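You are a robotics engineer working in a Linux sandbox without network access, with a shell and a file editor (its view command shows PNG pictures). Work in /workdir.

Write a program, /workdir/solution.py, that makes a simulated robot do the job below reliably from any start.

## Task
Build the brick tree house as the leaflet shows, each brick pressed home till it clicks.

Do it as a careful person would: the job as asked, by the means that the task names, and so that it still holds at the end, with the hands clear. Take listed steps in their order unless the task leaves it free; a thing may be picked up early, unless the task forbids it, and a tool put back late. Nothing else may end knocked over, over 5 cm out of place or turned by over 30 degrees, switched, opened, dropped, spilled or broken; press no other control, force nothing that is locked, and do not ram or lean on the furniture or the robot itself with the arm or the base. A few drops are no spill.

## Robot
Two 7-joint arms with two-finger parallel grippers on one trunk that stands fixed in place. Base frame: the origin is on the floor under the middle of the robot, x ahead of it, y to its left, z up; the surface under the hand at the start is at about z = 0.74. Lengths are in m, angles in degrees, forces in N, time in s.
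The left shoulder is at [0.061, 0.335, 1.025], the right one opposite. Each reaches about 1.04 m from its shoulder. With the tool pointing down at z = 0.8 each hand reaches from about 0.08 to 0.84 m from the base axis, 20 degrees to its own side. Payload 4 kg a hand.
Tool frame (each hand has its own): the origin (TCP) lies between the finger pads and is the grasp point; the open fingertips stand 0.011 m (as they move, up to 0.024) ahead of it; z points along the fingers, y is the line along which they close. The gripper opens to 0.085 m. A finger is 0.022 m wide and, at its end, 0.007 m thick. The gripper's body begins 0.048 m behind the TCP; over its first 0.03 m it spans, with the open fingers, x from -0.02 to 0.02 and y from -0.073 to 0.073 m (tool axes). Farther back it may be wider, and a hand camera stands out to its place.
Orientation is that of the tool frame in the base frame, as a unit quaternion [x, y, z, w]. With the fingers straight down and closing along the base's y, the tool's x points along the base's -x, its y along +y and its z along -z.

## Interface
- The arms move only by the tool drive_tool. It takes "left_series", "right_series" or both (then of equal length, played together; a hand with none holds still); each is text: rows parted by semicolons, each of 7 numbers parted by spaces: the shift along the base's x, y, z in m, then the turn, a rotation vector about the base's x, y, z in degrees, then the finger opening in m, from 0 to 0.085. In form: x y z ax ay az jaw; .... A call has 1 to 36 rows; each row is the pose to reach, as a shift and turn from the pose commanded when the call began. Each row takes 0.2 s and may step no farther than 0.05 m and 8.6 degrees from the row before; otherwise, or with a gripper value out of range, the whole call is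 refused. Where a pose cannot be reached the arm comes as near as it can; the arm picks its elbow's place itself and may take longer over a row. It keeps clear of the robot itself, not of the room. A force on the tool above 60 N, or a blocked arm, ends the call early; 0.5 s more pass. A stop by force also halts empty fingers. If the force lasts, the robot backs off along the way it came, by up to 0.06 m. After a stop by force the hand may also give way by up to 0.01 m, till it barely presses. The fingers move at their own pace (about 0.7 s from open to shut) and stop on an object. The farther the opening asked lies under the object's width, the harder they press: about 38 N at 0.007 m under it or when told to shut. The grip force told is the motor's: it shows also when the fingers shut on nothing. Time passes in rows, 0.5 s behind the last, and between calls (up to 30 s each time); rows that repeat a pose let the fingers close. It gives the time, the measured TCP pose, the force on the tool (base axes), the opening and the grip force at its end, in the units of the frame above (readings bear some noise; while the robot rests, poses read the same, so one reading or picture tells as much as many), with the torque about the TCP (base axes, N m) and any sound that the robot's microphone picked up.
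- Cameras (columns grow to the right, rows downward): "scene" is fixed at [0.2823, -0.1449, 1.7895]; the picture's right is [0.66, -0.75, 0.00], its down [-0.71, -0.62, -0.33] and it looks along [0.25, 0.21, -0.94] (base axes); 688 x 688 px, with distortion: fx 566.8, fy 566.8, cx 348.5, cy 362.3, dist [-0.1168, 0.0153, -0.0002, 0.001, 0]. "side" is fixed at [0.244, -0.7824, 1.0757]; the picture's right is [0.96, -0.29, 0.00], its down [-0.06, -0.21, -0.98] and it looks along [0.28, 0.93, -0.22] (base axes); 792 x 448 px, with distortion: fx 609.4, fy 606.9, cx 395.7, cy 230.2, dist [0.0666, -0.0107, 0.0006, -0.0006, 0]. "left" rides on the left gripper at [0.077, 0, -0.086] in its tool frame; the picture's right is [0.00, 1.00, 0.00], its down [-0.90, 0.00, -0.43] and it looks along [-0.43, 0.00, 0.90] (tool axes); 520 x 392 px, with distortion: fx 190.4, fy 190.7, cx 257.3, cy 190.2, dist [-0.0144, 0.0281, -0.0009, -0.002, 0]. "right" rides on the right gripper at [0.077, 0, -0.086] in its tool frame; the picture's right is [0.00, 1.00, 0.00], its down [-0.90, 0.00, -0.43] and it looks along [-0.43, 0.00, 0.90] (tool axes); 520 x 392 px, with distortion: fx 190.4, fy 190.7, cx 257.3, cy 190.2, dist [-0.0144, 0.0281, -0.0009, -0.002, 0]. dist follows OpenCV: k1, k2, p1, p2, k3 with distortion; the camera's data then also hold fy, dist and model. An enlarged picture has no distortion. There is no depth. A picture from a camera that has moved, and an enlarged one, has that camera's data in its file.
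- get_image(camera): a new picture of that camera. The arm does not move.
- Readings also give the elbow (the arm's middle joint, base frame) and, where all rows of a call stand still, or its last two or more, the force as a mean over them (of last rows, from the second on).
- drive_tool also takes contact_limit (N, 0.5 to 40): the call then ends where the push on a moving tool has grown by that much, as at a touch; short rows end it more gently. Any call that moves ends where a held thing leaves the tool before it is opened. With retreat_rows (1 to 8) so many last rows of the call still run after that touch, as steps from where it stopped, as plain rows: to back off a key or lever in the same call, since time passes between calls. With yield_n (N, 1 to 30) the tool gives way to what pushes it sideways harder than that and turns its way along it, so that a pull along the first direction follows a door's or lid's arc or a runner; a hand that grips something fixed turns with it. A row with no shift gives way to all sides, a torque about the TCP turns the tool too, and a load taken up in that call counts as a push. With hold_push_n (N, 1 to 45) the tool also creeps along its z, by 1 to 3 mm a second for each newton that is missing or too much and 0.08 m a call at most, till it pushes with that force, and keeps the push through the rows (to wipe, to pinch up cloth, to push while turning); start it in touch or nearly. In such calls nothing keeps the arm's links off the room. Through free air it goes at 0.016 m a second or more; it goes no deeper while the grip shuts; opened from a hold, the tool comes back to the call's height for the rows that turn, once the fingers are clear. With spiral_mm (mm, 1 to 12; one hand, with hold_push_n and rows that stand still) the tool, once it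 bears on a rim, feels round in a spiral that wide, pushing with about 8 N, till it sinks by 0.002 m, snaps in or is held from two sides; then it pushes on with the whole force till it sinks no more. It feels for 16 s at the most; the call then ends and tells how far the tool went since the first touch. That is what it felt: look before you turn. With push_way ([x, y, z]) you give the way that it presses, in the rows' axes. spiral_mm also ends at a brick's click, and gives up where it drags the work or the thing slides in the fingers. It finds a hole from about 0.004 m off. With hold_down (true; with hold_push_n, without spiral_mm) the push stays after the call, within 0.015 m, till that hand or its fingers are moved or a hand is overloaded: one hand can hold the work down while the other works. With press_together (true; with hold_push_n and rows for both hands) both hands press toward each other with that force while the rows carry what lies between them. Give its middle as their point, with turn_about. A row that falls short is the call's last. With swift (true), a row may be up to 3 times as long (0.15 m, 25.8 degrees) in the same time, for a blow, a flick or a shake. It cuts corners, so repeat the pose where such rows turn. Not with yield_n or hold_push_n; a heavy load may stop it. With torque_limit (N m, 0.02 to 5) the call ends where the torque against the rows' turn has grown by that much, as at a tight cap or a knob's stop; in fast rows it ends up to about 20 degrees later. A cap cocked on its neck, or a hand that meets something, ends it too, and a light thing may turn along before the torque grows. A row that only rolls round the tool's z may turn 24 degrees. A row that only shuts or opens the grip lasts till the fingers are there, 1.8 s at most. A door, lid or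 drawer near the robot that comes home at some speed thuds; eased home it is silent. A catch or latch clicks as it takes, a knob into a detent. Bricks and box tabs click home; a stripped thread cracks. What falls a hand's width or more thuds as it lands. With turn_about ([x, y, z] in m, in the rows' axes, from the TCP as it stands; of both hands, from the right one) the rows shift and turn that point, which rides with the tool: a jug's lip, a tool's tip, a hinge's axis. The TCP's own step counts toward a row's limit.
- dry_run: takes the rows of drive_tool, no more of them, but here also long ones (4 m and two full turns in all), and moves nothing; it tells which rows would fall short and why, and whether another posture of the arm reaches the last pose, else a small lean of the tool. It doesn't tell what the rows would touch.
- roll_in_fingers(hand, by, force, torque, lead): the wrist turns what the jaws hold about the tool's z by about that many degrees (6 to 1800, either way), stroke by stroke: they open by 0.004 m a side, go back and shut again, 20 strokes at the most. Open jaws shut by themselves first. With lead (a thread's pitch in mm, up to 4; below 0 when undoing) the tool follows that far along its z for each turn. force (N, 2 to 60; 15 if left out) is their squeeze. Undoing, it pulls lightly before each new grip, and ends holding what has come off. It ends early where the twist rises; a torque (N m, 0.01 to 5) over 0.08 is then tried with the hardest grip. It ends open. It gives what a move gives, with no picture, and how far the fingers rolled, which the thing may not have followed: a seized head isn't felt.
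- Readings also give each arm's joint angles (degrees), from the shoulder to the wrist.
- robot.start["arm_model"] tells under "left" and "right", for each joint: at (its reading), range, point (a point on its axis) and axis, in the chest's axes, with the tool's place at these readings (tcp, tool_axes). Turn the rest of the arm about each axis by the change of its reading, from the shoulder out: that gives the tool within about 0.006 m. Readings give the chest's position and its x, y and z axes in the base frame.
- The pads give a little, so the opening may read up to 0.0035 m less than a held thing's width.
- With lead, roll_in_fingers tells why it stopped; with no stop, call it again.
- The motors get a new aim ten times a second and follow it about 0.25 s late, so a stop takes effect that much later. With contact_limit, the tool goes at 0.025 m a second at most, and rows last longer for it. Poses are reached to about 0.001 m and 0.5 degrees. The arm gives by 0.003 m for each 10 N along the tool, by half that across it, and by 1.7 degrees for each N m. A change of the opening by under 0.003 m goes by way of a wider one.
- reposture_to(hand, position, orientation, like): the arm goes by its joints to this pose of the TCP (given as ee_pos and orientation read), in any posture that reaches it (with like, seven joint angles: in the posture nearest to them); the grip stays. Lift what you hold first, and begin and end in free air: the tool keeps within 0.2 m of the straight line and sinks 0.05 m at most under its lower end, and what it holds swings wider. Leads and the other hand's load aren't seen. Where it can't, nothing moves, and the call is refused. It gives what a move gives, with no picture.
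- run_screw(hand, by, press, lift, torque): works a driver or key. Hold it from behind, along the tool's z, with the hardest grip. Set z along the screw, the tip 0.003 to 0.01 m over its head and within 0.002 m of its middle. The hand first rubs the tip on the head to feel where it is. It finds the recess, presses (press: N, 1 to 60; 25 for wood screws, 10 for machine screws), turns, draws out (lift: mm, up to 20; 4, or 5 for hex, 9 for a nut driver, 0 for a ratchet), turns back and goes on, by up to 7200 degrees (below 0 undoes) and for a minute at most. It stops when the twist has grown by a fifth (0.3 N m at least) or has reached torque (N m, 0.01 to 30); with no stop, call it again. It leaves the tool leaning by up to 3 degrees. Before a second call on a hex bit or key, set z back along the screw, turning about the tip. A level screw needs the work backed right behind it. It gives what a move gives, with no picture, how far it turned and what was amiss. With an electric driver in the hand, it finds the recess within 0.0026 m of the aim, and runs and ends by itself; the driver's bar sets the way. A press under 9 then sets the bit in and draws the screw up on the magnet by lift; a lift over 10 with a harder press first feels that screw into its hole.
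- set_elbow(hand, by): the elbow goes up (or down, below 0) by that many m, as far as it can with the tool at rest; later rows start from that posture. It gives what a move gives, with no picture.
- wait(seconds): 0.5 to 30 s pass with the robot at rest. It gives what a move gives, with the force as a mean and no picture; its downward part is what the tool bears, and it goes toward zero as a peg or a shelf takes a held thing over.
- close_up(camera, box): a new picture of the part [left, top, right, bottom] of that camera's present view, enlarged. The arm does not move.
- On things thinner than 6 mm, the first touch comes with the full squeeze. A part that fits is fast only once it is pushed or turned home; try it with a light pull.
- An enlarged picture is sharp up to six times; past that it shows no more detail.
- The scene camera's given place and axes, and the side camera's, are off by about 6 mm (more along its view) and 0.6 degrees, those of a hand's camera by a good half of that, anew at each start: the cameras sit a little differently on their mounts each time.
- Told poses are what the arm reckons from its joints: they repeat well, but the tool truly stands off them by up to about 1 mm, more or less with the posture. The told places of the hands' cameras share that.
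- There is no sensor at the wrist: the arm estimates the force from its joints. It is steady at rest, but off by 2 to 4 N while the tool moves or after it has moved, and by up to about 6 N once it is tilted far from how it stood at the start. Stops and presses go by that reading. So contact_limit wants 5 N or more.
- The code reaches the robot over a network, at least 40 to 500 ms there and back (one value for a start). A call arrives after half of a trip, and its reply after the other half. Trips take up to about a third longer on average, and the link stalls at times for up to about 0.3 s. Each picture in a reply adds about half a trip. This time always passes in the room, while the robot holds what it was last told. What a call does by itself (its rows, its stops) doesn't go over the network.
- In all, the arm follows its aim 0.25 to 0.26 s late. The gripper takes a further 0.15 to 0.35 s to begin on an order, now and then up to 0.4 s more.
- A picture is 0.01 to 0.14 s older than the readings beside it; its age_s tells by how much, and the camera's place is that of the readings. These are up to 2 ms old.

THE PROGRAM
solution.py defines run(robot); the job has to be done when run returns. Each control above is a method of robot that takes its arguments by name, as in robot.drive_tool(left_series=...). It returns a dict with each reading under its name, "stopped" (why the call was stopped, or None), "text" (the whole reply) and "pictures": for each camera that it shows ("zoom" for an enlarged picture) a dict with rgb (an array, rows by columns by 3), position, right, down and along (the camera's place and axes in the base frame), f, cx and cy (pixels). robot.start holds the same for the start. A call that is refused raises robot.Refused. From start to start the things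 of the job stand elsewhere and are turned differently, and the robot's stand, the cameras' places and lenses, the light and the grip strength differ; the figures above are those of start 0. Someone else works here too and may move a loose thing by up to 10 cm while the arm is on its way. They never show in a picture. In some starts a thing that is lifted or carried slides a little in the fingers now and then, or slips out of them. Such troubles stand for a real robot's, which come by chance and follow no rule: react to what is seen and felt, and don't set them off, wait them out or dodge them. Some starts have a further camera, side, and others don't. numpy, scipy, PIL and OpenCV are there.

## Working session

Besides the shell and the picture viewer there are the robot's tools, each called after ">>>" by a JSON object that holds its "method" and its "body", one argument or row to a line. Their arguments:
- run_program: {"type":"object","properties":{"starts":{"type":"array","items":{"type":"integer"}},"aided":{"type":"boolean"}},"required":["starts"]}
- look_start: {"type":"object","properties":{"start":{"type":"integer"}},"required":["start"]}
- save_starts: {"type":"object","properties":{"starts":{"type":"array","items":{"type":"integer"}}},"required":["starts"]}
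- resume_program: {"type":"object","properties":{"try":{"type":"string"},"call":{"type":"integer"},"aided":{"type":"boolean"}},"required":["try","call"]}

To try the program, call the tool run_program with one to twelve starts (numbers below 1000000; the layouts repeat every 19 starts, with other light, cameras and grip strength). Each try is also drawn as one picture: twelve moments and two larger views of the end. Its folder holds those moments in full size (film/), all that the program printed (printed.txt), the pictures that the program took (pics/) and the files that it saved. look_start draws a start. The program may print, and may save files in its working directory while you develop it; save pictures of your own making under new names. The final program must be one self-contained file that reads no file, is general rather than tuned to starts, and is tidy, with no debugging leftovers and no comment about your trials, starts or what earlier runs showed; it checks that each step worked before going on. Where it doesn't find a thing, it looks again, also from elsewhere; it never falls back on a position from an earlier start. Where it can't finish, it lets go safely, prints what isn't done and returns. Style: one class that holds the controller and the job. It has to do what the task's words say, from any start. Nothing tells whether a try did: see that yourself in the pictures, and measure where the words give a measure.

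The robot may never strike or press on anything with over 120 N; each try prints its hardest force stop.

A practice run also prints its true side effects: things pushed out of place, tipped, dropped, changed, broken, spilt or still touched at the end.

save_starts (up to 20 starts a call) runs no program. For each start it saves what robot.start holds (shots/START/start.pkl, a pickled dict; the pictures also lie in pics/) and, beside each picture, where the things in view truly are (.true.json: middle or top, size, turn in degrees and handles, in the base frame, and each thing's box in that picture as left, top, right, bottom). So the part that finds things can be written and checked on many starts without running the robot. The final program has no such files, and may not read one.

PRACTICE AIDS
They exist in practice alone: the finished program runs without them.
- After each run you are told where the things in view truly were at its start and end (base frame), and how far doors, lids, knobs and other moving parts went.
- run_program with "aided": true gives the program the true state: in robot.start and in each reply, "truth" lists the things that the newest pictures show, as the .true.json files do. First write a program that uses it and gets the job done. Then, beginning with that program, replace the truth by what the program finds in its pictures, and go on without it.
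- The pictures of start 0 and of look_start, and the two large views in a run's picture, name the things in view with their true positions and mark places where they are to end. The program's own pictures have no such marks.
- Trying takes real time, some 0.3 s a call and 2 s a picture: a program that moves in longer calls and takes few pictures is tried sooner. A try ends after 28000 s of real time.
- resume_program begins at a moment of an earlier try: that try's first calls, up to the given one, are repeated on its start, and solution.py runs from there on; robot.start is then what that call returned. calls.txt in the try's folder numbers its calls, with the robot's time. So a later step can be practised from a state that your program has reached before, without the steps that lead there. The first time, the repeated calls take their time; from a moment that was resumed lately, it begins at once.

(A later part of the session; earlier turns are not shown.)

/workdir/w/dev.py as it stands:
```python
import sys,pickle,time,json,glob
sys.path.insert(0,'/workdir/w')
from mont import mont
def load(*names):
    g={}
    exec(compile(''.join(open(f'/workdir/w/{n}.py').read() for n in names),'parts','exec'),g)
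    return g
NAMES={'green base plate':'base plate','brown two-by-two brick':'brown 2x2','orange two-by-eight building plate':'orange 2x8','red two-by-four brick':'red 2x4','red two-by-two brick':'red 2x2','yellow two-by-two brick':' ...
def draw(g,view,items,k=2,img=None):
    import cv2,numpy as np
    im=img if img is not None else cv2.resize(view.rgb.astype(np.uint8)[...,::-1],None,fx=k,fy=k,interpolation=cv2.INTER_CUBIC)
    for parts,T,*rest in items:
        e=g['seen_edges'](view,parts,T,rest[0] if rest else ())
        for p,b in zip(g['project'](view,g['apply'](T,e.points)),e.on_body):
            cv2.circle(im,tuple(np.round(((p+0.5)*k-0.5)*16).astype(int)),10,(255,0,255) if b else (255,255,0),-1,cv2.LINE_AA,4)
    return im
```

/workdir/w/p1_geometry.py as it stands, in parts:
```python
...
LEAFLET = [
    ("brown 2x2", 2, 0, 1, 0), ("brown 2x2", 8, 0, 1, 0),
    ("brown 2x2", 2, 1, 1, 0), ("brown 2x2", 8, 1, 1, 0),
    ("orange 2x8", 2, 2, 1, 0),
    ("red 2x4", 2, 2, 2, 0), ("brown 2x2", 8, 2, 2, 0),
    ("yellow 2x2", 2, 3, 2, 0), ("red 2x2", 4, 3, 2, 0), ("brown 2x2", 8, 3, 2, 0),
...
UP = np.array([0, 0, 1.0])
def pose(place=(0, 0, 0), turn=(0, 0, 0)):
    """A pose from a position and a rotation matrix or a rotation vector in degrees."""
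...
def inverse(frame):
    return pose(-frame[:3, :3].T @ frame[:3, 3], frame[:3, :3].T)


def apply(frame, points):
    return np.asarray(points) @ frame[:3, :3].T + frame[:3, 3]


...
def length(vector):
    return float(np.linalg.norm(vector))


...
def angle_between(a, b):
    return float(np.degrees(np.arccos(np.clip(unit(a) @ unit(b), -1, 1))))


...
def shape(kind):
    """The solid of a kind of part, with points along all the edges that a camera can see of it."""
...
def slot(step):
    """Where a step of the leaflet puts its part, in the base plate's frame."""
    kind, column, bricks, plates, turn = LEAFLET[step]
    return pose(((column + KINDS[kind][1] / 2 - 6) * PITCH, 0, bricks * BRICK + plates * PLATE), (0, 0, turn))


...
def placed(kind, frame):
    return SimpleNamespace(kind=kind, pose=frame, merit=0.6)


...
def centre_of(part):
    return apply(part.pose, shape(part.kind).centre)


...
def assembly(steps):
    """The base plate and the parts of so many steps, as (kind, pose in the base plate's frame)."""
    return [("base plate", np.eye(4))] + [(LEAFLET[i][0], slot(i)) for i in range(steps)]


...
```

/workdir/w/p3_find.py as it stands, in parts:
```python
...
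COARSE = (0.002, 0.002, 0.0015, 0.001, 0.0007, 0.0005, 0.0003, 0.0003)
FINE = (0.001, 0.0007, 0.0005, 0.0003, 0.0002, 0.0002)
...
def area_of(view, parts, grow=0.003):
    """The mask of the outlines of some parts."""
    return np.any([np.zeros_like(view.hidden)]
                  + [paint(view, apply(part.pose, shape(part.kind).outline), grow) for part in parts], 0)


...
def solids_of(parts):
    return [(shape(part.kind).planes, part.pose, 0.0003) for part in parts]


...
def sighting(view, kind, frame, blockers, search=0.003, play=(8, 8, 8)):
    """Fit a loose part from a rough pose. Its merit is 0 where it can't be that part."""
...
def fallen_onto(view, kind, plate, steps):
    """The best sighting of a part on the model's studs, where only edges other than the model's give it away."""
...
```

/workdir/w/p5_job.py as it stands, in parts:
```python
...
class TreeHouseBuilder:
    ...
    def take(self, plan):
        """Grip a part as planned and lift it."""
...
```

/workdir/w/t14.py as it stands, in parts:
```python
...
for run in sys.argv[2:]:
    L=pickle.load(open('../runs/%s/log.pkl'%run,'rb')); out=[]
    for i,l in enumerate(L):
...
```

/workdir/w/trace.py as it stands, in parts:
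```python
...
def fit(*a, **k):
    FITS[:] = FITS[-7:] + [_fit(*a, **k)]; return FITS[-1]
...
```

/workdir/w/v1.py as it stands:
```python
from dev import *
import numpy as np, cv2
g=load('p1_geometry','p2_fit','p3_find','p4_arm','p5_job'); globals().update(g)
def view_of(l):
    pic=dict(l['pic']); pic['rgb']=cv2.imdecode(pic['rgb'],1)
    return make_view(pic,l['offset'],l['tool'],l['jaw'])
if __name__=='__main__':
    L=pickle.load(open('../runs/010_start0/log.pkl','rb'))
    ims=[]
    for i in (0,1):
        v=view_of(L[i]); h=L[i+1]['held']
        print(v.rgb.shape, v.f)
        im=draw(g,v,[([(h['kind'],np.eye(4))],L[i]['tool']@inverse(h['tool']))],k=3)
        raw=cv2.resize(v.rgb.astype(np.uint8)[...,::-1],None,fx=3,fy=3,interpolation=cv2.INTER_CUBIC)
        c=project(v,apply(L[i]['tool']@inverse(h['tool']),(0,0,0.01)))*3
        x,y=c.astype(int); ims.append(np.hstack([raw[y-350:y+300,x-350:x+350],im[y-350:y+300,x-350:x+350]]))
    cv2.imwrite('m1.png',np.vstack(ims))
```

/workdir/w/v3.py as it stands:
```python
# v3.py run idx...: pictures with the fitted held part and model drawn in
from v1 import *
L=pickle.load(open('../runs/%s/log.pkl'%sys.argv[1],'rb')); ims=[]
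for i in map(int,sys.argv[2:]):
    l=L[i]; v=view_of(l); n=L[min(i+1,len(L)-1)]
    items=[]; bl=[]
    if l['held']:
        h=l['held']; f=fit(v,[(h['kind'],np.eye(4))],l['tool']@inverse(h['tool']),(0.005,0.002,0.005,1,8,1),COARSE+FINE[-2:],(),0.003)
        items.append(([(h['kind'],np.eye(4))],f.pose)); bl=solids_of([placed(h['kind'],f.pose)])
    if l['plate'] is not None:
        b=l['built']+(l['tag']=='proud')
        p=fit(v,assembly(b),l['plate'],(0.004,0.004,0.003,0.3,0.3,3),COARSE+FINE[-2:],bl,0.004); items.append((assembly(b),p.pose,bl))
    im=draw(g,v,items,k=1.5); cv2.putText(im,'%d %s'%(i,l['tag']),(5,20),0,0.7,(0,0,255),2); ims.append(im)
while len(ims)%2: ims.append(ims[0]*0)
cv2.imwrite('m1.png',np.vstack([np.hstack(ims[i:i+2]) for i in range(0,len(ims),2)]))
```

```bash
cd /workdir/runs; awk '/DROP brown/{n++} n>=3' 038_start813522/trace.txt | grep -v 'plate fit\|held scores\|drive engage\|drive press' | sed 's/ T \[[^]]*\]//; s/real.*//' | cut -c1-170 | head -70
```

```text
  572 c340  !! DROP brown 2x2 [ -9.4 -11.7]
  573 c341  !! drive RuntimeError('the brown 2x2 is not between the fingers')
  573 c341    FREE brown 2x2 0.0475 [687.6 227.1 863.6] None None
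  576 c343    !! TAKE UP AGAIN
  578 c346    pic 62 look_at_place left [701. 239. 816.] 0.15
  584 c349    pic 63 look_at_place left [701. 239. 817.] 0.15
  589 c352    pic 64 look_at_place left [700. 240. 817.] 0.15
  589 c352    PROUD 6 !! None scores ['0.40', '0.40', '0.40', '0.24', '0.30'] clicks 6 
  592 c355    pic 65 take_stock left [688. 227. 751.] 0.32
  592 c355     fresh: green 2x6@[533 301 761] tilt0 yaw55 m0.71; brown 2x2@[705 304 767] tilt26 yaw25 m0.54 | missing 1
  602 c358    pic 66 take_stock left [679. 331. 751.] 0.19
  602 c358     fresh: blue slope@[642 399 761] tilt0 yaw0 m0.69; brown 2x2@[706 303 767] tilt30 yaw26 m0.51 | missing 1
  610 c361    pic 67 take_stock left [697. 173. 751.] 0.19
  610 c361     fresh: red 2x2@[741 129 761] tilt0 yaw15 m0.72; brown 2x2@[697 181 761] tilt0 yaw6 m0.53 | missing 0
  615 c364    pic 68 inspect left [706. 303. 767.] 0.13
  615 c364     fresh: brown 2x2@[705 304 767] tilt27 yaw25 m0.51 | missing 0
  622 c368    pic 69 inspect left [705. 304. 767.] 0.16
  622 c368     fresh: brown 2x2@[704 302 767] tilt27 yaw25 m0.51 | missing 0
  622 c368  TAKE brown 2x2@[704 302 767] tilt27 yaw25 m0.51 left lean 12 gripcost 0.3 cost 2.8 open 0.048 SEAT 6
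  641 c377    pic 70 align left [694. 238. 829.] 0.12
  641 c377     GAUGE align 6 off(tool xy) -2.09 -0.91 beside 2.45 above 32.94 33.06 turn [-0.3 -0.2 -0.3]
  646 c380    pic 71 engage left [693. 239. 804.] 0.12
  646 c380     GAUGE engage 6 off(tool xy) -0.68 0.19 beside 0.76 above 7.69 7.89 turn [ 0.2 -0.5  0.1]
  650 c383    pic 72 engage left [692. 238. 804.] 0.12
  650 c383     GAUGE engage 6 off(tool xy) 0.31 -0.46 beside 0.61 above 7.87 7.97 turn [-0.1 -0.2  0.3]
  654 c386    pic 73 engage left [691. 239. 804.] 0.12
  654 c386     GAUGE engage 6 off(tool xy) 0.45 0.54 beside 0.79 above 8.00 8.09 turn [-0.1  0.3 -0.4]
  658 c389    pic 74 engage left [692. 238. 804.] 0.12
  658 c389     GAUGE engage 6 off(tool xy) 0.02 0.14 beside 0.14 above 7.97 8.02 turn [-0.1  0.   0. ]
  658 c389    press seat [693.  238.9 836.4]
  670 c397    PRESSED 6 sunk True F 22 grip 21.8 !! NO CLICK
  675 c402    pic 75 look_at_place left [699. 239. 817.] 0.15
  680 c405    pic 76 look_at_place left [700. 239. 817.] 0.15
  686 c408    pic 77 look_at_place left [701. 239. 817.] 0.15
  686 c408    PROUD 6 7.99 beside 0.58 merit 0.53 scores ['0.39', '0.36', '0.52', '0.24', '0.20'] clicks 6 
  686 c408    FREE None 0.0853 [685.7 231.4 877.4] None None
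  689 c410    !! TAKE UP AGAIN
  691 c413    pic 78 look_at_place left [700. 239. 817.] 0.15
  691 c413    PROUD 6 7.69 beside 0.84 merit 0.60 scores ['0.30', '0.43', '0.60', '0.60', '0.60'] clicks 6 
  691 c413  TAKE brown 2x2@[699 239 820] tilt0 yaw5 m0.60 left lean 0 gripcost 0.0 cost 2.4 open 0.048 SEAT 6
  704 c421    pic 79 align left [710. 239. 829.] 0.12
  704 c421     GAUGE align 6 off(tool xy) -1.49 1.61 beside 2.43 above 30.51 30.74 turn [ 0.4 -0.4  0.3]
  709 c424    pic 80 engage left [713. 241. 806.] 0.12
  709 c424     GAUGE engage 6 off(tool xy) 2.05 -0.52 beside 2.14 above 8.51 8.79 turn [0.5 0.5 0.5]
  714 c427    pic 81 engage left [709. 240. 806.] 0.12
  714 c427     GAUGE engage 6 off(tool xy) -1.53 0.52 beside 1.74 above 8.45 8.60 turn [-0.3 -0.2 -0.3]
  718 c430    pic 82 engage left [711. 240. 806.] 0.12
  718 c430     GAUGE engage 6 off(tool xy) -0.12 -0.09 beside 0.27 above 8.58 8.70 turn [0.3 0.1 0.4]
  718 c430    press seat [700.6 240.4 837.2]
  730 c438    PRESSED 6 sunk True F 22 grip 22.0 !! NO CLICK
  735 c443    pic 83 look_at_place left [701. 239. 817.] 0.15
  740 c446    pic 84 look_at_place left [701. 239. 817.] 0.15
  740 c446    PROUD 6 7.77 beside 0.56 merit 0.59 scores ['0.35', '0.43', '0.59', '0.59', '0.24'] clicks 6 
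  740 c446  !! take_up_again RuntimeError("the brown 2x2 doesn't stand in its place")
  740 c446    FREE None 0.0853 [701.7 254.4 877.3] None None
  744 c448    !! TAKE UP AGAIN
  746 c451    pic 85 look_at_place left [700. 240. 817.] 0.15
  746 c451    PROUD 6 8.18 beside 0.24 merit 0.56 scores ['0.37', '0.39', '0.56', '0.29', '0.26'] clicks 6 
  746 c451  TAKE brown 2x2@[701 239 821] tilt0 yaw6 m0.56 left lean 0 gripcost 0.0 cost 2.4 open 0.048 SEAT 6
  762 c459    pic 86 align left [710. 240. 828.] 0.12
  762 c459     GAUGE align 6 off(tool xy) -0.27 0.61 beside 0.90 above 29.46 29.52 turn [0.1 0.1 0.4]
  767 c462    pic 87 engage left [711. 241. 807.] 0.12
  767 c462     GAUGE engage 6 off(tool xy) 0.52 -0.26 beside 0.52 above 8.43 8.73 turn [0.5 0.6 0. ]
  767 c462    press seat [701.  240.4 838.2]
  778 c470    PRESSED 6 sunk True F 24 grip 21.1 !! NO CLICK
  784 c475    pic 88 look_at_place left [701. 239. 817.] 0.15
  788 c478    pic 89 look_at_place left [701. 239. 817.] 0.15
  788 c478    PROUD 6 8.20 beside 0.54 merit 0.56 scores ['0.37', '0.43', '0.57', '0.29', '0.26'] clicks 6 
  788 c478  !! take_up_again RuntimeError("the brown 2x2 doesn't stand in its place")
  788 c478    FREE None 0.0853 [711.5 249.2 877.1] None None
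```

```bash
cd /workdir/runs; awk '/DROP blue/{n++} n>=1' 038_start264063/trace.txt | grep -v 'plate fit\|held scores\|drive engage\|drive press' | sed 's/ T \[[^]]*\]//; s/real.*//' | cut -c1-150 | head -30; echo; awk '/DROP green 2x2/{n++} n>=1' 038_start255045/trace.txt | grep -v 'plate fit\|held scores\|drive engage\|drive press' | sed 's/ T \[[^]]*\]//; s/real.*//' | cut -c1-150 | head -30
```

```text
 1053 c647  !! DROP blue slope [1.2 0.9]
 1054 c648  !! drive RuntimeError('the blue slope is not between the fingers')
 1054 c648    FREE blue slope 0.0476 [541.5 245.2 899.9] None None
 1056 c650    !! TAKE UP AGAIN
 1059 c653    pic 116 look_at_place left [540. 244. 855.] 0.15
 1064 c656    pic 117 look_at_place left [540. 244. 855.] 0.15
 1069 c659    pic 118 look_at_place left [540. 244. 855.] 0.15
 1069 c659    PROUD 10 !! None scores ['0.33', '0.35', '0.32', '0.23', '0.34'] clicks 10 
 1072 c662    pic 119 take_stock left [541. 245. 751.] 0.32
 1072 c662     fresh:  | missing 1
 1077 c665    pic 120 take_stock left [491. 366. 751.] 0.19
 1077 c665     fresh:  | missing 1
 1082 c668    pic 121 search_model left [589. 246. 798.] 0.2
 1082 c668     fresh:  | missing 1
        FALLEN blue slope blue slope@[504 258 774] tilt89 yaw131 m0.62 9s
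 1100 c671    pic 122 inspect left [504. 258. 774.] 0.13
 1100 c671     fresh:  | missing 1
 1104 c674    pic 123 take_stock left [504. 258. 751.] 0.32
 1104 c674     fresh:  | missing 1
 1106 c677    pic 124 search_model left [589. 246. 798.] 0.2
 1106 c677     fresh:  | missing 1
        FALLEN blue slope blue slope@[504 258 774] tilt89 yaw131 m0.62 10s
 1124 c680    pic 125 inspect left [504. 258. 774.] 0.13
 1124 c680     fresh:  | missing 1
 1128 c683    pic 126 take_stock left [504. 258. 751.] 0.32
 1128 c683     fresh:  | missing 1
 1130 c686    pic 127 search_model left [589. 246. 798.] 0.2
 1130 c686     fresh:  | missing 1
        FALLEN blue slope blue slope@[504 258 774] tilt89 yaw132 m0.64 10s
 1149 c689    pic 128 inspect left [504. 258. 774.] 0.13

 1660 c1036 !! DROP green 2x2 [10.2 -0.7]
 1661 c1037 !! drive RuntimeError('the green 2x2 is not between the fingers')
 1661 c1037   FREE green 2x2 0.0475 [701.6 171.5 939. ] None None
 1663 c1039   !! TAKE UP AGAIN
 1665 c1042   pic 203 look_at_place left [690. 174. 893.] 0.15
 1670 c1045   pic 204 look_at_place left [691. 174. 894.] 0.15
 1676 c1048   pic 205 look_at_place left [690. 174. 893.] 0.15
 1676 c1048   PROUD 14 !! None scores ['0.34', '0.34', '0.33', '0.25', '0.29'] clicks 14 
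 1678 c1051   pic 206 take_stock left [701. 173. 751.] 0.32
 1678 c1051    fresh:  | missing 1
 1686 c1055   pic 207 take_stock left [668. 254. 751.] 0.19
 1686 c1055    fresh:  | missing 1
 1693 c1059   pic 208 search_model left [643. 169. 818.] 0.2
 1693 c1059    fresh:  | missing 1
        FALLEN green 2x2 green 2x2@[660 141 776] tilt87 yaw95 m0.48 12s
 1711 c1063   pic 209 search_model left [643. 169. 818.] 0.2
 1711 c1063    fresh:  | missing 1
        FALLEN green 2x2 green 2x2@[645 208 784] tilt96 yaw-174 m0.47 13s
 1726 c1066   pic 210 take_stock left [622. 149. 751.] 0.32
 1726 c1066    fresh:  | missing 1
 1732 c1069   pic 211 take_stock left [804. 151. 751.] 0.19
 1732 c1069    fresh:  | missing 1
 1738 c1072   pic 212 take_stock left [802. 147. 751.] 0.32
 1738 c1072    fresh:  | missing 1
 1743 c1075   pic 213 take_stock left [624. 389. 751.] 0.32
 1743 c1075    fresh:  | missing 1
 1746 c1078   pic 214 take_stock left [804. 387. 751.] 0.32
 1746 c1078    fresh:  | missing 1
 1755 c1081   pic 215 take_stock left [442. 150. 751.] 0.32
 1755 c1081    fresh:  | missing 1
```

```bash
cd /workdir/runs; awk '$1>=470 && $1<=650' 038_start813522/trace.txt | grep -v 'held scores\|drive engage\|drive press' | sed 's/ T \[[^]]*\]//; s/real.*//' | cut -c1-150 | head -70; cd ../w; python3 v3.py 038_start813522 57 61 62 74
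```

```text
  479 c291    pic 55 inspect left [637. 142. 767.] 0.19
  479 c291     fresh: red 2x2@[742 130 761] tilt0 yaw15 m0.74; red 2x4@[637 142 767] tilt90 yaw-173 m0.54 | missing 0
  479 c291  TAKE red 2x4@[637 142 767] tilt90 yaw-173 m0.54 left lean 30 gripcost 1.4 cost 8.4 open 0.080 PUT red 2x4@[587 -23 761] tilt0 yaw140 m0.60
  513 c305    pic 56 inspect left [587. -23. 761.] 0.16
  513 c305     fresh: red 2x4@[588 -23 761] tilt0 yaw140 m0.77 | missing 0
  513 c305  TAKE red 2x4@[588 -23 761] tilt0 yaw140 m0.77 left lean 8 gripcost 0.0 cost 1.1 open 0.048 SEAT 5
  527 c313    pic 57 align left [613. 230. 828.] 0.13
  527 c313     plate fit 0.68 rim 0.70 n 88 moved [-0.9 -0.3 -0.4] [-0.1 -0.1  0.1]
  527 c313     GAUGE align 5 off(tool xy) -1.52 -0.53 beside 1.52 above 30.67 31.06 turn [-0.2  0.4  0. ]
  532 c316    pic 58 engage left [611. 231. 801.] 0.13
  532 c316     plate fit 0.70 rim 0.72 n 82 moved [-0.1 -0.   0.1] [-0.  0. -0.]
  532 c316     GAUGE engage 5 off(tool xy) 0.06 0.11 beside 0.16 above 3.76 3.90 turn [-0.  -0.2 -0. ]
  532 c316    press seat [616.4 231.6 833. ]
  540 c321    PRESSED 5 sunk True F 21 grip 25.5 clicked
  545 c326    pic 59 look_at_place left [620. 231. 817.] 0.16
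  545 c326     plate fit 0.59 rim 0.58 n 186 moved [ 0.8 -0.   0.5] [ 0.3 -0.3  0.1]
  545 c326    PROUD 5 0.30 beside 0.50 merit 0.65 scores ['0.65', '0.66', '0.66', '0.27', '0.27'] clicks 6 
  555 c330    pic 60 inspect left [680. 340. 761.] 0.13
  555 c330     fresh: brown 2x2@[680 339 761] tilt0 yaw63 m0.76 | missing 0
  555 c330  TAKE brown 2x2@[680 339 761] tilt0 yaw63 m0.76 left lean 8 gripcost 0.0 cost 1.4 open 0.048 SEAT 6
  568 c338    pic 61 align left [711. 239. 830.] 0.12
  568 c338     plate fit 0.54 rim 0.58 n 64 moved [ 0.2  0.2 -0.1] [-0.2  0.7 -0.1]
  568 c338     GAUGE align 6 off(tool xy) -0.92 0.74 beside 1.47 above 31.89 32.02 turn [ 0.3 -0.2 -0.2]
  572 c340  !! DROP brown 2x2 [ -9.4 -11.7]
  573 c341  !! drive RuntimeError('the brown 2x2 is not between the fingers')
  573 c341    FREE brown 2x2 0.0475 [687.6 227.1 863.6] None None
  576 c343    !! TAKE UP AGAIN
  578 c346    pic 62 look_at_place left [701. 239. 816.] 0.15
  578 c346     plate fit 0.57 rim 0.52 n 174 moved [ 0.5 -0.3  0.3] [-0.  -0.2 -0. ]
  584 c349    pic 63 look_at_place left [701. 239. 817.] 0.15
  584 c349     plate fit 0.61 rim 0.57 n 182 moved [-0.2  0.5 -0.1] [-0.3 -0.3  0. ]
  589 c352    pic 64 look_at_place left [700. 240. 817.] 0.15
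  589 c352     plate fit 0.58 rim 0.53 n 179 moved [ 0.2 -0.5  0.2] [ 0.3  0.2 -0. ]
  589 c352    PROUD 6 !! None scores ['0.40', '0.40', '0.40', '0.24', '0.30'] clicks 6 
  592 c355    pic 65 take_stock left [688. 227. 751.] 0.32
  592 c355     fresh: green 2x6@[533 301 761] tilt0 yaw55 m0.71; brown 2x2@[705 304 767] tilt26 yaw25 m0.54 | missing 1
  602 c358    pic 66 take_stock left [679. 331. 751.] 0.19
  602 c358     fresh: blue slope@[642 399 761] tilt0 yaw0 m0.69; brown 2x2@[706 303 767] tilt30 yaw26 m0.51 | missing 1
  610 c361    pic 67 take_stock left [697. 173. 751.] 0.19
  610 c361     fresh: red 2x2@[741 129 761] tilt0 yaw15 m0.72; brown 2x2@[697 181 761] tilt0 yaw6 m0.53 | missing 0
  615 c364    pic 68 inspect left [706. 303. 767.] 0.13
  615 c364     fresh: brown 2x2@[705 304 767] tilt27 yaw25 m0.51 | missing 0
  622 c368    pic 69 inspect left [705. 304. 767.] 0.16
  622 c368     fresh: brown 2x2@[704 302 767] tilt27 yaw25 m0.51 | missing 0
  622 c368  TAKE brown 2x2@[704 302 767] tilt27 yaw25 m0.51 left lean 12 gripcost 0.3 cost 2.8 open 0.048 SEAT 6
  641 c377    pic 70 align left [694. 238. 829.] 0.12
  641 c377     plate fit 0.76 rim 0.80 n 76 moved [-1.  -0.1 -0.8] [-0.1 -0.4  0. ]
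  641 c377     GAUGE align 6 off(tool xy) -2.09 -0.91 beside 2.45 above 32.94 33.06 turn [-0.3 -0.2 -0.3]
  646 c380    pic 71 engage left [693. 239. 804.] 0.12
  646 c380     plate fit 0.78 rim 0.83 n 59 moved [-0.2 -0.1 -0.1] [ 0.  0. -0.]
  646 c380     GAUGE engage 6 off(tool xy) -0.68 0.19 beside 0.76 above 7.69 7.89 turn [ 0.2 -0.5  0.1]
  650 c383    pic 72 engage left [692. 238. 804.] 0.12
  650 c383     plate fit 0.77 rim 0.83 n 57 moved [0.2 0.3 0. ] [ 0. -0. -0.]
  650 c383     GAUGE engage 6 off(tool xy) 0.31 -0.46 beside 0.61 above 7.87 7.97 turn [-0.1 -0.2  0.3]
```

View /workdir/w/m1.png

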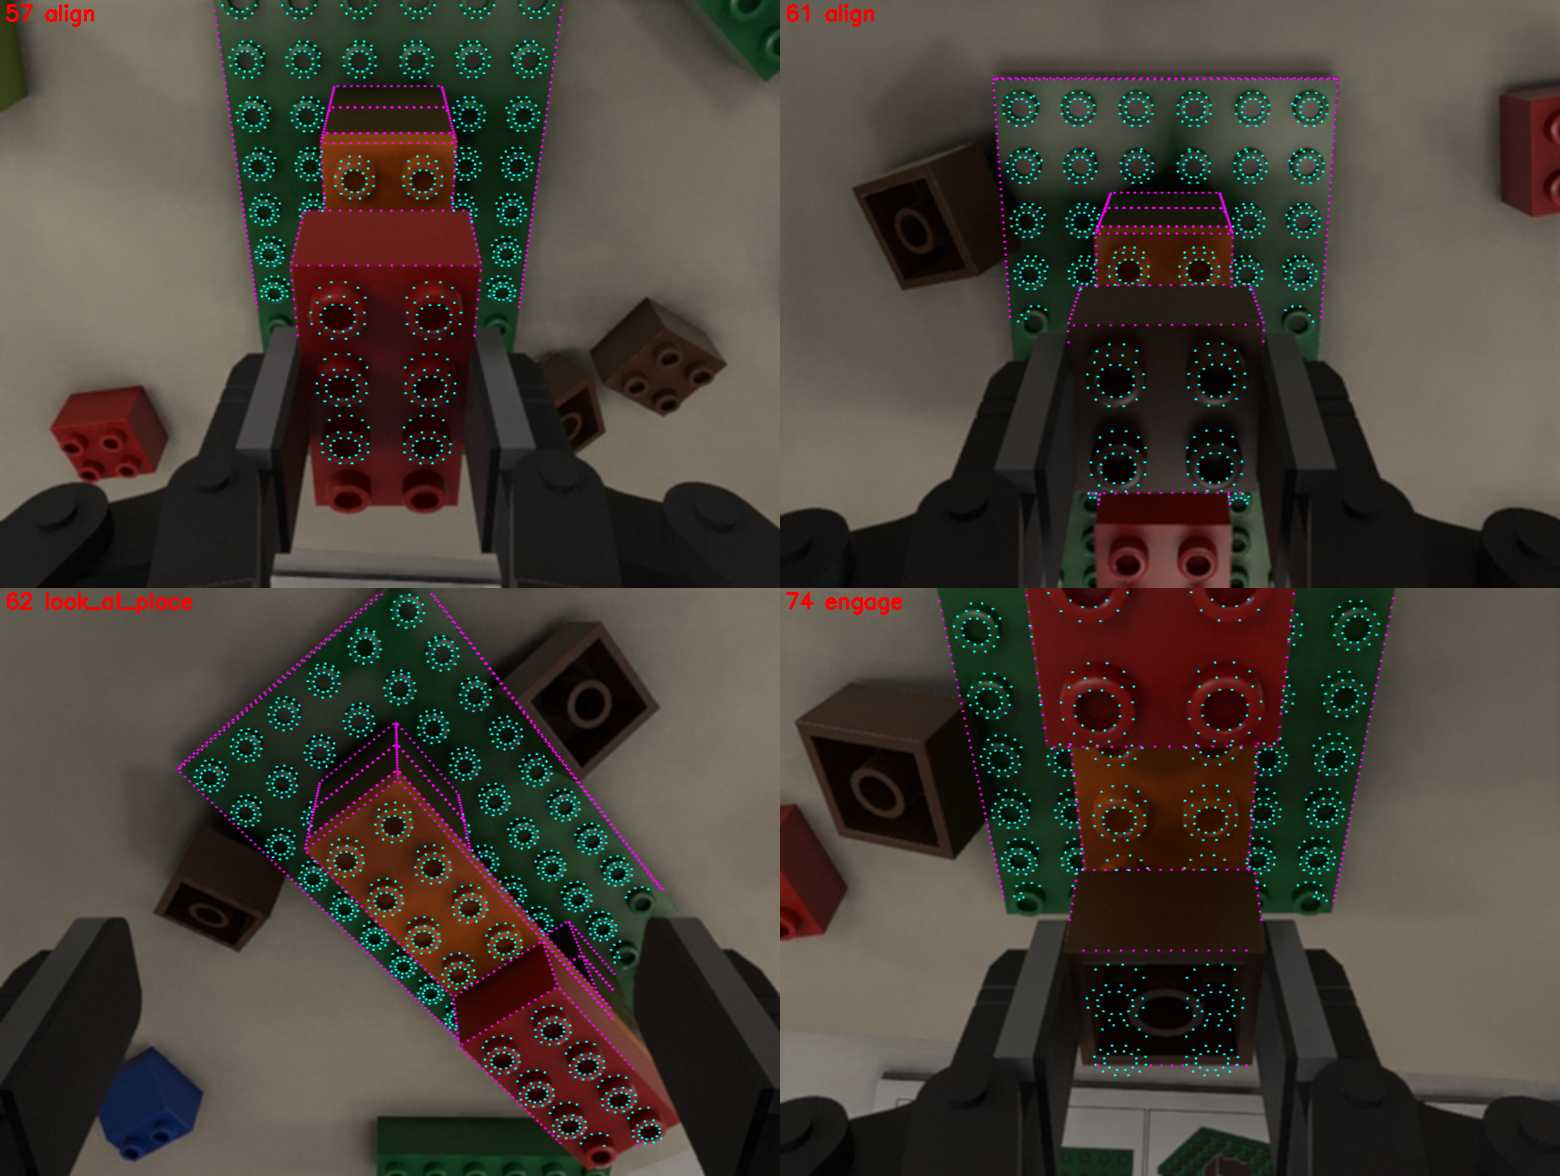

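```bash
cd /workdir/w; cat > v9.py <<'E'
# v9.py run:idx ... raw pictures, 3 per row
from v1 import *
ims=[];Ls={}
for a in sys.argv[1:]:
    r,i=a.split(':'); L=Ls.setdefault(r,None) or pickle.load(open('../runs/%s/log.pkl'%r,'rb')); Ls[r]=L; l=L[int(i)]
    im=cv2.imdecode(l['pic']['rgb'],1)[...,::-1].copy(); cv2.putText(im,'%s %s'%(a[-9:],l['tag']),(5,20),0,0.6,(0,0,255),2); ims.append(cv2.resize(im,(520,392)))
while len(ims)%3: ims.append(ims[0]*0)
cv2.imwrite('m1.png',np.vstack([np.hstack(ims[i:i+3]) for i in range(0,len(ims),3)]))
E
python3 v9.py 038_start264063:{116,117,121} 038_start255045:{203,204,208}
```

```text
(no output)
```

View /workdir/w/m1.png

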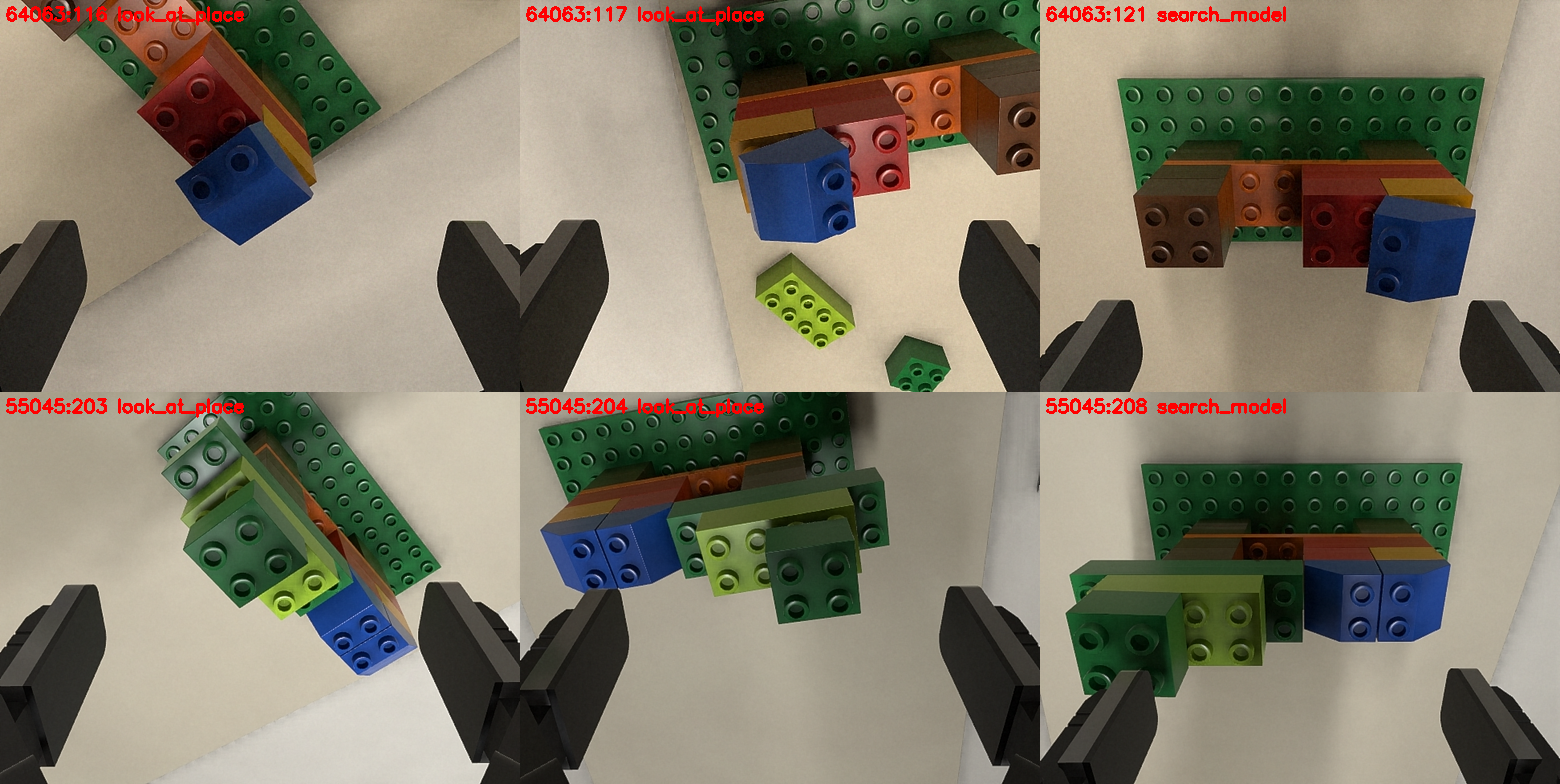

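```bash
cd /workdir/w; cat > t15.py <<'E'
from v1 import *
np.set_printoptions(precision=1,suppress=True)
def brief(p): return 'None' if p is None else '%s tilt%.0f yaw%.0f m%.2f seen %.2f' % (np.round(1000*centre_of(p)).astype(int), angle_between(p.pose[:3, 2], UP), np.degrees(np.arctan2(p.pose[1, 0], p.pose[0, 0])), p.merit,p.seen)
for a in sys.argv[1:]:
    r,i=a.split(':'); l=pickle.load(open('../runs/%s/log.pkl'%r,'rb'))[int(i)]; v=view_of(l); b=l['built']; kind=LEAFLET[b][0]
    p=fit(v,assembly(b),l['plate'],(0.004,0.004,0.003,0.3,0.3,3),COARSE+FINE[-2:],(),0.004)
    st=[placed(k,p.pose@q) for k,q in assembly(b)]; v.model=area_of(v,st)
    t=time.time(); f=fallen_onto(v,kind,p.pose,b); print(a,'plate %.2f'%p.score,brief(f),'%.0fs'%(time.time()-t))
    tr=[x for x in (l['truth']['things'] if isinstance(l['truth'],dict) else l['truth']) if NAMES.get(x['name'])==kind]
    print('   ',[(np.array(x['centre'])*1000,x.get('tilt'),x.get('yaw',x.get('turn'))) for x in tr])
    home=p.pose@slot(b)
    for yaw in (0,):
        s=sighting(v,kind,home@pose((0,0,0.0042),(0,0,yaw)),solids_of(st),0.02); print('    wide',brief(s))
E
python3 t15.py 038_start264063:{116,117,118,121} & python3 t15.py 038_start255045:{203,204,205,208} ; wait
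```

```text
038_start264063:116 plate 0.64 [500 254 779] tilt89 yaw130 m0.56 seen 0.83 15s
    [(array([548., 245., 858.]), 23, -177.0), (array([ 684., -160.,  763.]), 0, 161.0)]
    wide [551 244 854] tilt1 yaw-178 m0.29 seen 1.00
038_start264063:117 plate 0.64 [547 248 859] tilt6 yaw92 m0.40 seen 1.00 18s
    [(array([548., 245., 858.]), 23, -177.0), (array([ 684., -160.,  763.]), 0, 161.0)]
    wide [546 249 862] tilt7 yaw-178 m0.46 seen 1.00
038_start264063:118 plate 0.65 [492 264 779] tilt99 yaw-178 m0.45 seen 1.00 16s
    [(array([548., 245., 858.]), 23, -177.0), (array([ 684., -160.,  763.]), 0, 161.0)]
    wide [550 244 853] tilt2 yaw-178 m0.29 seen 1.00
038_start264063:121 plate 0.62 [504 258 774] tilt89 yaw132 m0.62 seen 0.93 13s
    [(array([548., 245., 858.]), 23, -177.0), (array([ 684., -160.,  763.]), 0, 161.0)]
    wide [547 246 852] tilt15 yaw-178 m0.39 seen 1.00
038_start255045:203 plate 0.60 [703 173 893] tilt1 yaw4 m0.80 seen 1.00 15s
    [(array([703., 172., 895.]), 1, 4.0)]
    wide [703 173 893] tilt1 yaw4 m0.80 seen 1.00
038_start255045:204 plate 0.63 [703 173 893] tilt1 yaw4 m0.78 seen 1.00 13s
    [(array([703., 172., 895.]), 1, 4.0)]
    wide [703 173 893] tilt1 yaw4 m0.78 seen 1.00
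038_start255045:205 plate 0.58 [702 173 893] tilt1 yaw4 m0.79 seen 1.00 17s
    [(array([703., 172., 895.]), 1, 4.0)]
    wide [702 173 893] tilt1 yaw4 m0.79 seen 1.00
038_start255045:208 plate 0.63 [660 141 776] tilt87 yaw95 m0.48 seen 1.00 16s
    [(array([703., 172., 895.]), 1, 4.0)]
    wide [702 173 893] tilt0 yaw4 m0.83 seen 0.35
```

```bash
cd /workdir/runs; python3 - <<'E'
import glob,re,numpy as np,os
n=0; tot=0; rows=[]
for d in sorted(glob.glob('0[23]*_start*')):
    f=d+'/trace.txt'
    if not os.path.exists(f): continue
    t=open(f).read()
    if 'DROP' in t or 'board' not in t: continue
    tot+=1; plate=None; take=None; last=''
    for l in t.split('\n'):
        m=re.search(r'plate base plate@\[\s*(\d+)\s+(-?\d+)',l)
        if m: plate=np.array(m.groups(),float)
        m=re.search(r'(\d+) c\d+\s+TAKE (.*)@\[\s*(\d+)\s+(-?\d+).*(SEAT \d+|PUT)',l)
        if m: take=(int(m[1]),m[2],np.array([m[3],m[4]],float),m[5])
        m=re.search(r'(\d+) c\d+\s+FREE (\D+\d*x?\d*) ([\d.]+) \[\s*([\d.]+)\s+(-?[\d.]+)\s+([\d.]+)',l)
        if m and 'not between' in last and plate is not None:
            p=np.array([m[4],m[5]],float); print(d,take[1],take[3],'dt',int(m[1])-take[0],'w',m[3],'from pick %.0f from plate %.0f z %s'%(np.linalg.norm(p-take[2]),np.linalg.norm(p-plate),m[6]))
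        last=l
print(tot)
E
cat 0[23]*/trace.txt | grep -h 'GAUGE engage' | awk '{for(i=1;i<=NF;i++) if($i=="above") print int($(i+1)*2)/2}' | sort -n | uniq -c | tr '\n' ';'
```

```text
021_start42 brown 2x2 SEAT 9 dt 7 w 0.0224 from pick 6 from plate 492 z 818.8
021_start57 brown 2x2 SEAT 1 dt 10 w 0.0224 from pick 344 from plate 48 z 818.4
021_start57 blue slope SEAT 11 dt 12 w 0.0224 from pick 39 from plate 87 z 922.
028_start31 light green 2x4 SEAT 13 dt 11 w 0.0223 from pick 224 from plate 74 z 911.6
028_start49 blue slope PUT dt 14 w 0.0223 from pick 203 from plate 167 z 809.3
028_start54 blue slope SEAT 10 dt 14 w 0.0224 from pick 235 from plate 50 z 900.4
028_start55 blue slope SEAT 11 dt 8 w 0.0226 from pick 9 from plate 145 z 775.3
028_start65 brown 2x2 SEAT 9 dt 10 w 0.0223 from pick 206 from plate 51 z 881.5
031_start38200 red 2x2 SEAT 8 dt 13 w 0.0224 from pick 332 from plate 20 z 879.8
031_start810184 brown 2x2 SEAT 2 dt 7 w 0.0224 from pick 1 from plate 123 z 815.8
031_start923390 red 2x2 SEAT 8 dt 11 w 0.0223 from pick 238 from plate 67 z 891.7
031_start925739 brown 2x2 SEAT 6 dt 7 w 0.0224 from pick 6 from plate 274 z 781.1
034_start125265 orange 2x8 SEAT 4 dt 8 w 0.0225 from pick 7 from plate 219 z 777.7
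034_start255045 brown 2x2 SEAT 2 dt 10 w 0.0223 from pick 77 from plate 99 z 837.3
034_start311851 brown 2x2 SEAT 9 dt 7 w 0.0224 from pick 6 from plate 493 z 782.1
034_start364655 blue slope SEAT 11 dt 13 w 0.0224 from pick 307 from plate 34 z 900.1
034_start749859 brown 2x2 SEAT 1 dt 12 w 0.0223 from pick 175 from plate 50 z 808.
50
      2 0;      1 0.5;      6 1.5;     14 2;     83 2.5;    411 3;    344 3.5;    191 4;     62 4.5;     13 5;      1 5.5;      6 7.5;      8 8;      8 8.5;
```

```bash
cd /workdir/w; cat > t16.py <<'E'
from v1 import *
import re
np.set_printoptions(precision=0,suppress=True)
for d in sorted(glob.glob('../runs/%s_*'%sys.argv[1])):
    L=pickle.load(open(d+'/log.pkl','rb')); lines=open(d+'/trace.txt').read().split('\n'); print('==',d)
    for n,l in enumerate(lines):
        if '!! DROP' not in l: continue
        t0=int(l.split()[0]); pics=[]; take=None; fal=[]
        for m in lines[n+1:]:
            if ' pic ' in m: pics.append(int(m.split()[3]))
            if 'FALLEN' in m: fal.append(m.split('@')[-1][:40])
            if 'TAKE ' in m and 'AGAIN' not in m or 'TAMP' in m: take=m; break
        e=L[pics[0]]; b=e['built']; kind=LEAFLET[b][0]; P=e['plate']; tr={}
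        for i in pics[:8]:
            T=L[i]['truth']; 
            for x in (T['things'] if isinstance(T,dict) else T):
                if NAMES.get(x['name'])==kind:
                    c=apply(inverse(P),x['centre'])
                    if abs(c[0])<0.13 and abs(c[1])<0.08 and not any(length(c-apply(slot(s),shape(LEAFLET[s][0]).centre))<0.004 for s in range(b)): tr[tuple(np.round(c*1000).astype(int).tolist())]=x.get('tilt')
        print(b,kind,'home',(apply(slot(b),shape(kind).centre)*1000),'truth',list(tr.items())[:2],'pics',pics[0],len(pics),'dt',take and int(take.split()[0])-t0, (take or '').split('@')[-1][:36],fal[:2])
E
python3 t16.py 038
```

```text
== ../runs/038_start156379
1 brown 2x2 home [48.  0. 16.] truth [((-116, 76, 2), 0), ((55, 6, 21), 0)] pics 26 2 dt 9 [551  70 772] tilt1 yaw86 m0.68 righ []
3 brown 2x2 home [48.  0. 35.] truth [((13, 4, 21), 0), ((-116, 78, 2), 0)] pics 37 5 dt 26 [549  30 772] tilt0 yaw71 m0.79 left []
5 red 2x4 home [-32.   0.  61.] truth [((-39, -12, 66), 0)] pics 51 7 dt 61 [560 -25 817] tilt0 yaw81 m0.75 righ ['[561 -25 816] tilt1 yaw81 m0.77 25s']
6 brown 2x2 home [48.  0. 61.] truth [] pics 65 5 dt 26 [788 180 761] tilt0 yaw79 m0.78 left []
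7 yellow 2x2 home [-48.   0.  80.] truth [((-53, -8, 85), 1)] pics 75 1 dt 5 [551 -38 835] tilt1 yaw84 m0.76 righ []
9 brown 2x2 home [48.  0. 80.] truth [((41, -7, 85), 0)] pics 88 1 dt 5 [561  55 835] tilt1 yaw86 m0.69 righ []
10 blue slope home [-48.   0.  99.] truth [((-48, 0, 104), 0)] pics 95 1 dt 5 [545 -32 854] tilt1 yaw-103 m0.82 le []
11 blue slope home [-16.   0.  99.] truth [((-14, -3, 104), 1)] pics 100 1 dt 5 [549   1 855] tilt1 yaw84 m0.74 righ []
12 green 2x6 home [48.  0. 99.] truth [] pics 107 6 dt 34 [ 583 -202  799] tilt90 yaw120 m0.60 []
13 light green 2x4 home [ 48.   0. 118.] truth [] pics 123 5 dt 22 [707  40 761] tilt0 yaw118 m0.70 lef []
14 green 2x2 home [ 48.   0. 138.] truth [((48, -10, 143), 1)] pics 133 1 dt 5 [561  60 893] tilt1 yaw84 m0.68 righ []
== ../runs/038_start255045
1 brown 2x2 home [48.  0. 16.] truth [((47, 9, 22), 0)] pics 24 1 dt 5 [679 176 771] tilt0 yaw7 m0.66 left  []
3 brown 2x2 home [48.  0. 35.] truth [((40, -65, 16), 10), ((-47, 2, 20), 0)] pics 34 5 dt 22 [680 102 764] tilt10 yaw74 m0.76 lef []
5 red 2x4 home [-32.   0.  61.] truth [((-22, -8, 66), 0)] pics 48 8 dt 108 [614 153 816] tilt0 yaw5 m0.79 left  ['[614 152 828] tilt85 yaw3 m0.33 30s', '[614 153 816] tilt0 yaw5 m0.83 29s']
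6 brown 2x2 home [48.  0. 61.] truth [((26, 55, 16), 135)] pics 64 36 dt 185 [655 223 769] tilt46 yaw78 m0.45 lef []
7 yellow 2x2 home [-48.   0.  80.] truth [((-40, -6, 85), 0)] pics 135 2 dt 11 [607 158 836] tilt0 yaw6 m0.80 left  []
9 brown 2x2 home [48.  0. 80.] truth [((59, -9, 86), 0)] pics 148 7 dt 45 [703 167 836] tilt0 yaw4 m0.77 left  ['[703 167 836] tilt0 yaw4 m0.77 10s']
10 blue slope home [-48.   0.  99.] truth [((-46, 0, 105), 0)] pics 163 1 dt 6 [598 165 855] tilt0 yaw-176 m0.79 le []
11 blue slope home [-16.   0.  99.] truth [((-12, 1, 105), 1)] pics 169 1 dt 6 [632 170 855] tilt1 yaw8 m0.83 left  []
12 green 2x6 home [48.  0. 99.] truth [((37, -11, 109), 10)] pics 175 8 dt 66 [681 164 859] tilt10 yaw5 m0.77 left ['[681 165 859] tilt9 yaw6 m0.83 125s']
13 light green 2x4 home [ 48.   0. 118.] truth [] pics 192 6 dt 29 [718  60 761] tilt0 yaw172 m0.80 lef []
14 green 2x2 home [ 48.   0. 138.] truth [((60, -3, 144), 1)] pics 203 39 dt None  ['[660 141 776] tilt87 yaw95 m0.48 12s', '[645 208 784] tilt96 yaw-174 m0.47 13s']
== ../runs/038_start264063
1 brown 2x2 home [48.  0. 16.] truth [((45, 8, 22), 0)] pics 22 1 dt 6 [630 259 771] tilt0 yaw9 m0.63 left  []
3 brown 2x2 home [48.  0. 35.] truth [((40, -32, 22), 0)] pics 32 3 dt 15 [633 254 792] tilt1 yaw4 m0.45 left  []
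5 red 2x4 home [-32.   0.  61.] truth [((-23, -9, 67), 0)] pics 61 8 dt 101 [567 236 816] tilt0 yaw2 m0.81 left  ['[576 236 816] tilt1 yaw2 m0.48 32s', '[567 236 816] tilt0 yaw1 m0.84 25s']
6 brown 2x2 home [48.  0. 61.] truth [] pics 74 5 dt 23 [580 356 761] tilt0 yaw22 m0.85 left []
7 yellow 2x2 home [-48.   0.  80.] truth [((-32, -73, 11), 180)] pics 84 8 dt 48 [623 128 767] tilt90 yaw-100 m0.60 []
9 brown 2x2 home [48.  0. 80.] truth [((57, -9, 86), 0)] pics 109 2 dt 11 [644 241 835] tilt0 yaw4 m0.77 left  []
10 blue slope home [-48.   0.  99.] truth [((-40, 1, 107), 23)] pics 116 90 dt None  ['[504 258 774] tilt89 yaw131 m0.62 9s', '[504 258 774] tilt89 yaw131 m0.62 10s']
== ../runs/038_start813522
1 brown 2x2 home [48.  0. 16.] truth [((52, 5, 21), 0)] pics 22 1 dt 7 [706 245 773] tilt1 yaw13 m0.56 left []
3 brown 2x2 home [48.  0. 35.] truth [((57, 62, 15), 152)] pics 33 5 dt 31 [742 562 761] tilt0 yaw3 m0.75 left  []
5 red 2x4 home [-32.   0.  61.] truth [] pics 50 6 dt 44 [587 -23 761] tilt0 yaw140 m0.60 []
6 brown 2x2 home [48.  0. 61.] truth [((58, 62, 15), 153), ((38, -61, 15), 163)] pics 62 8 dt 50 [704 302 767] tilt27 yaw25 m0.51 lef []
```

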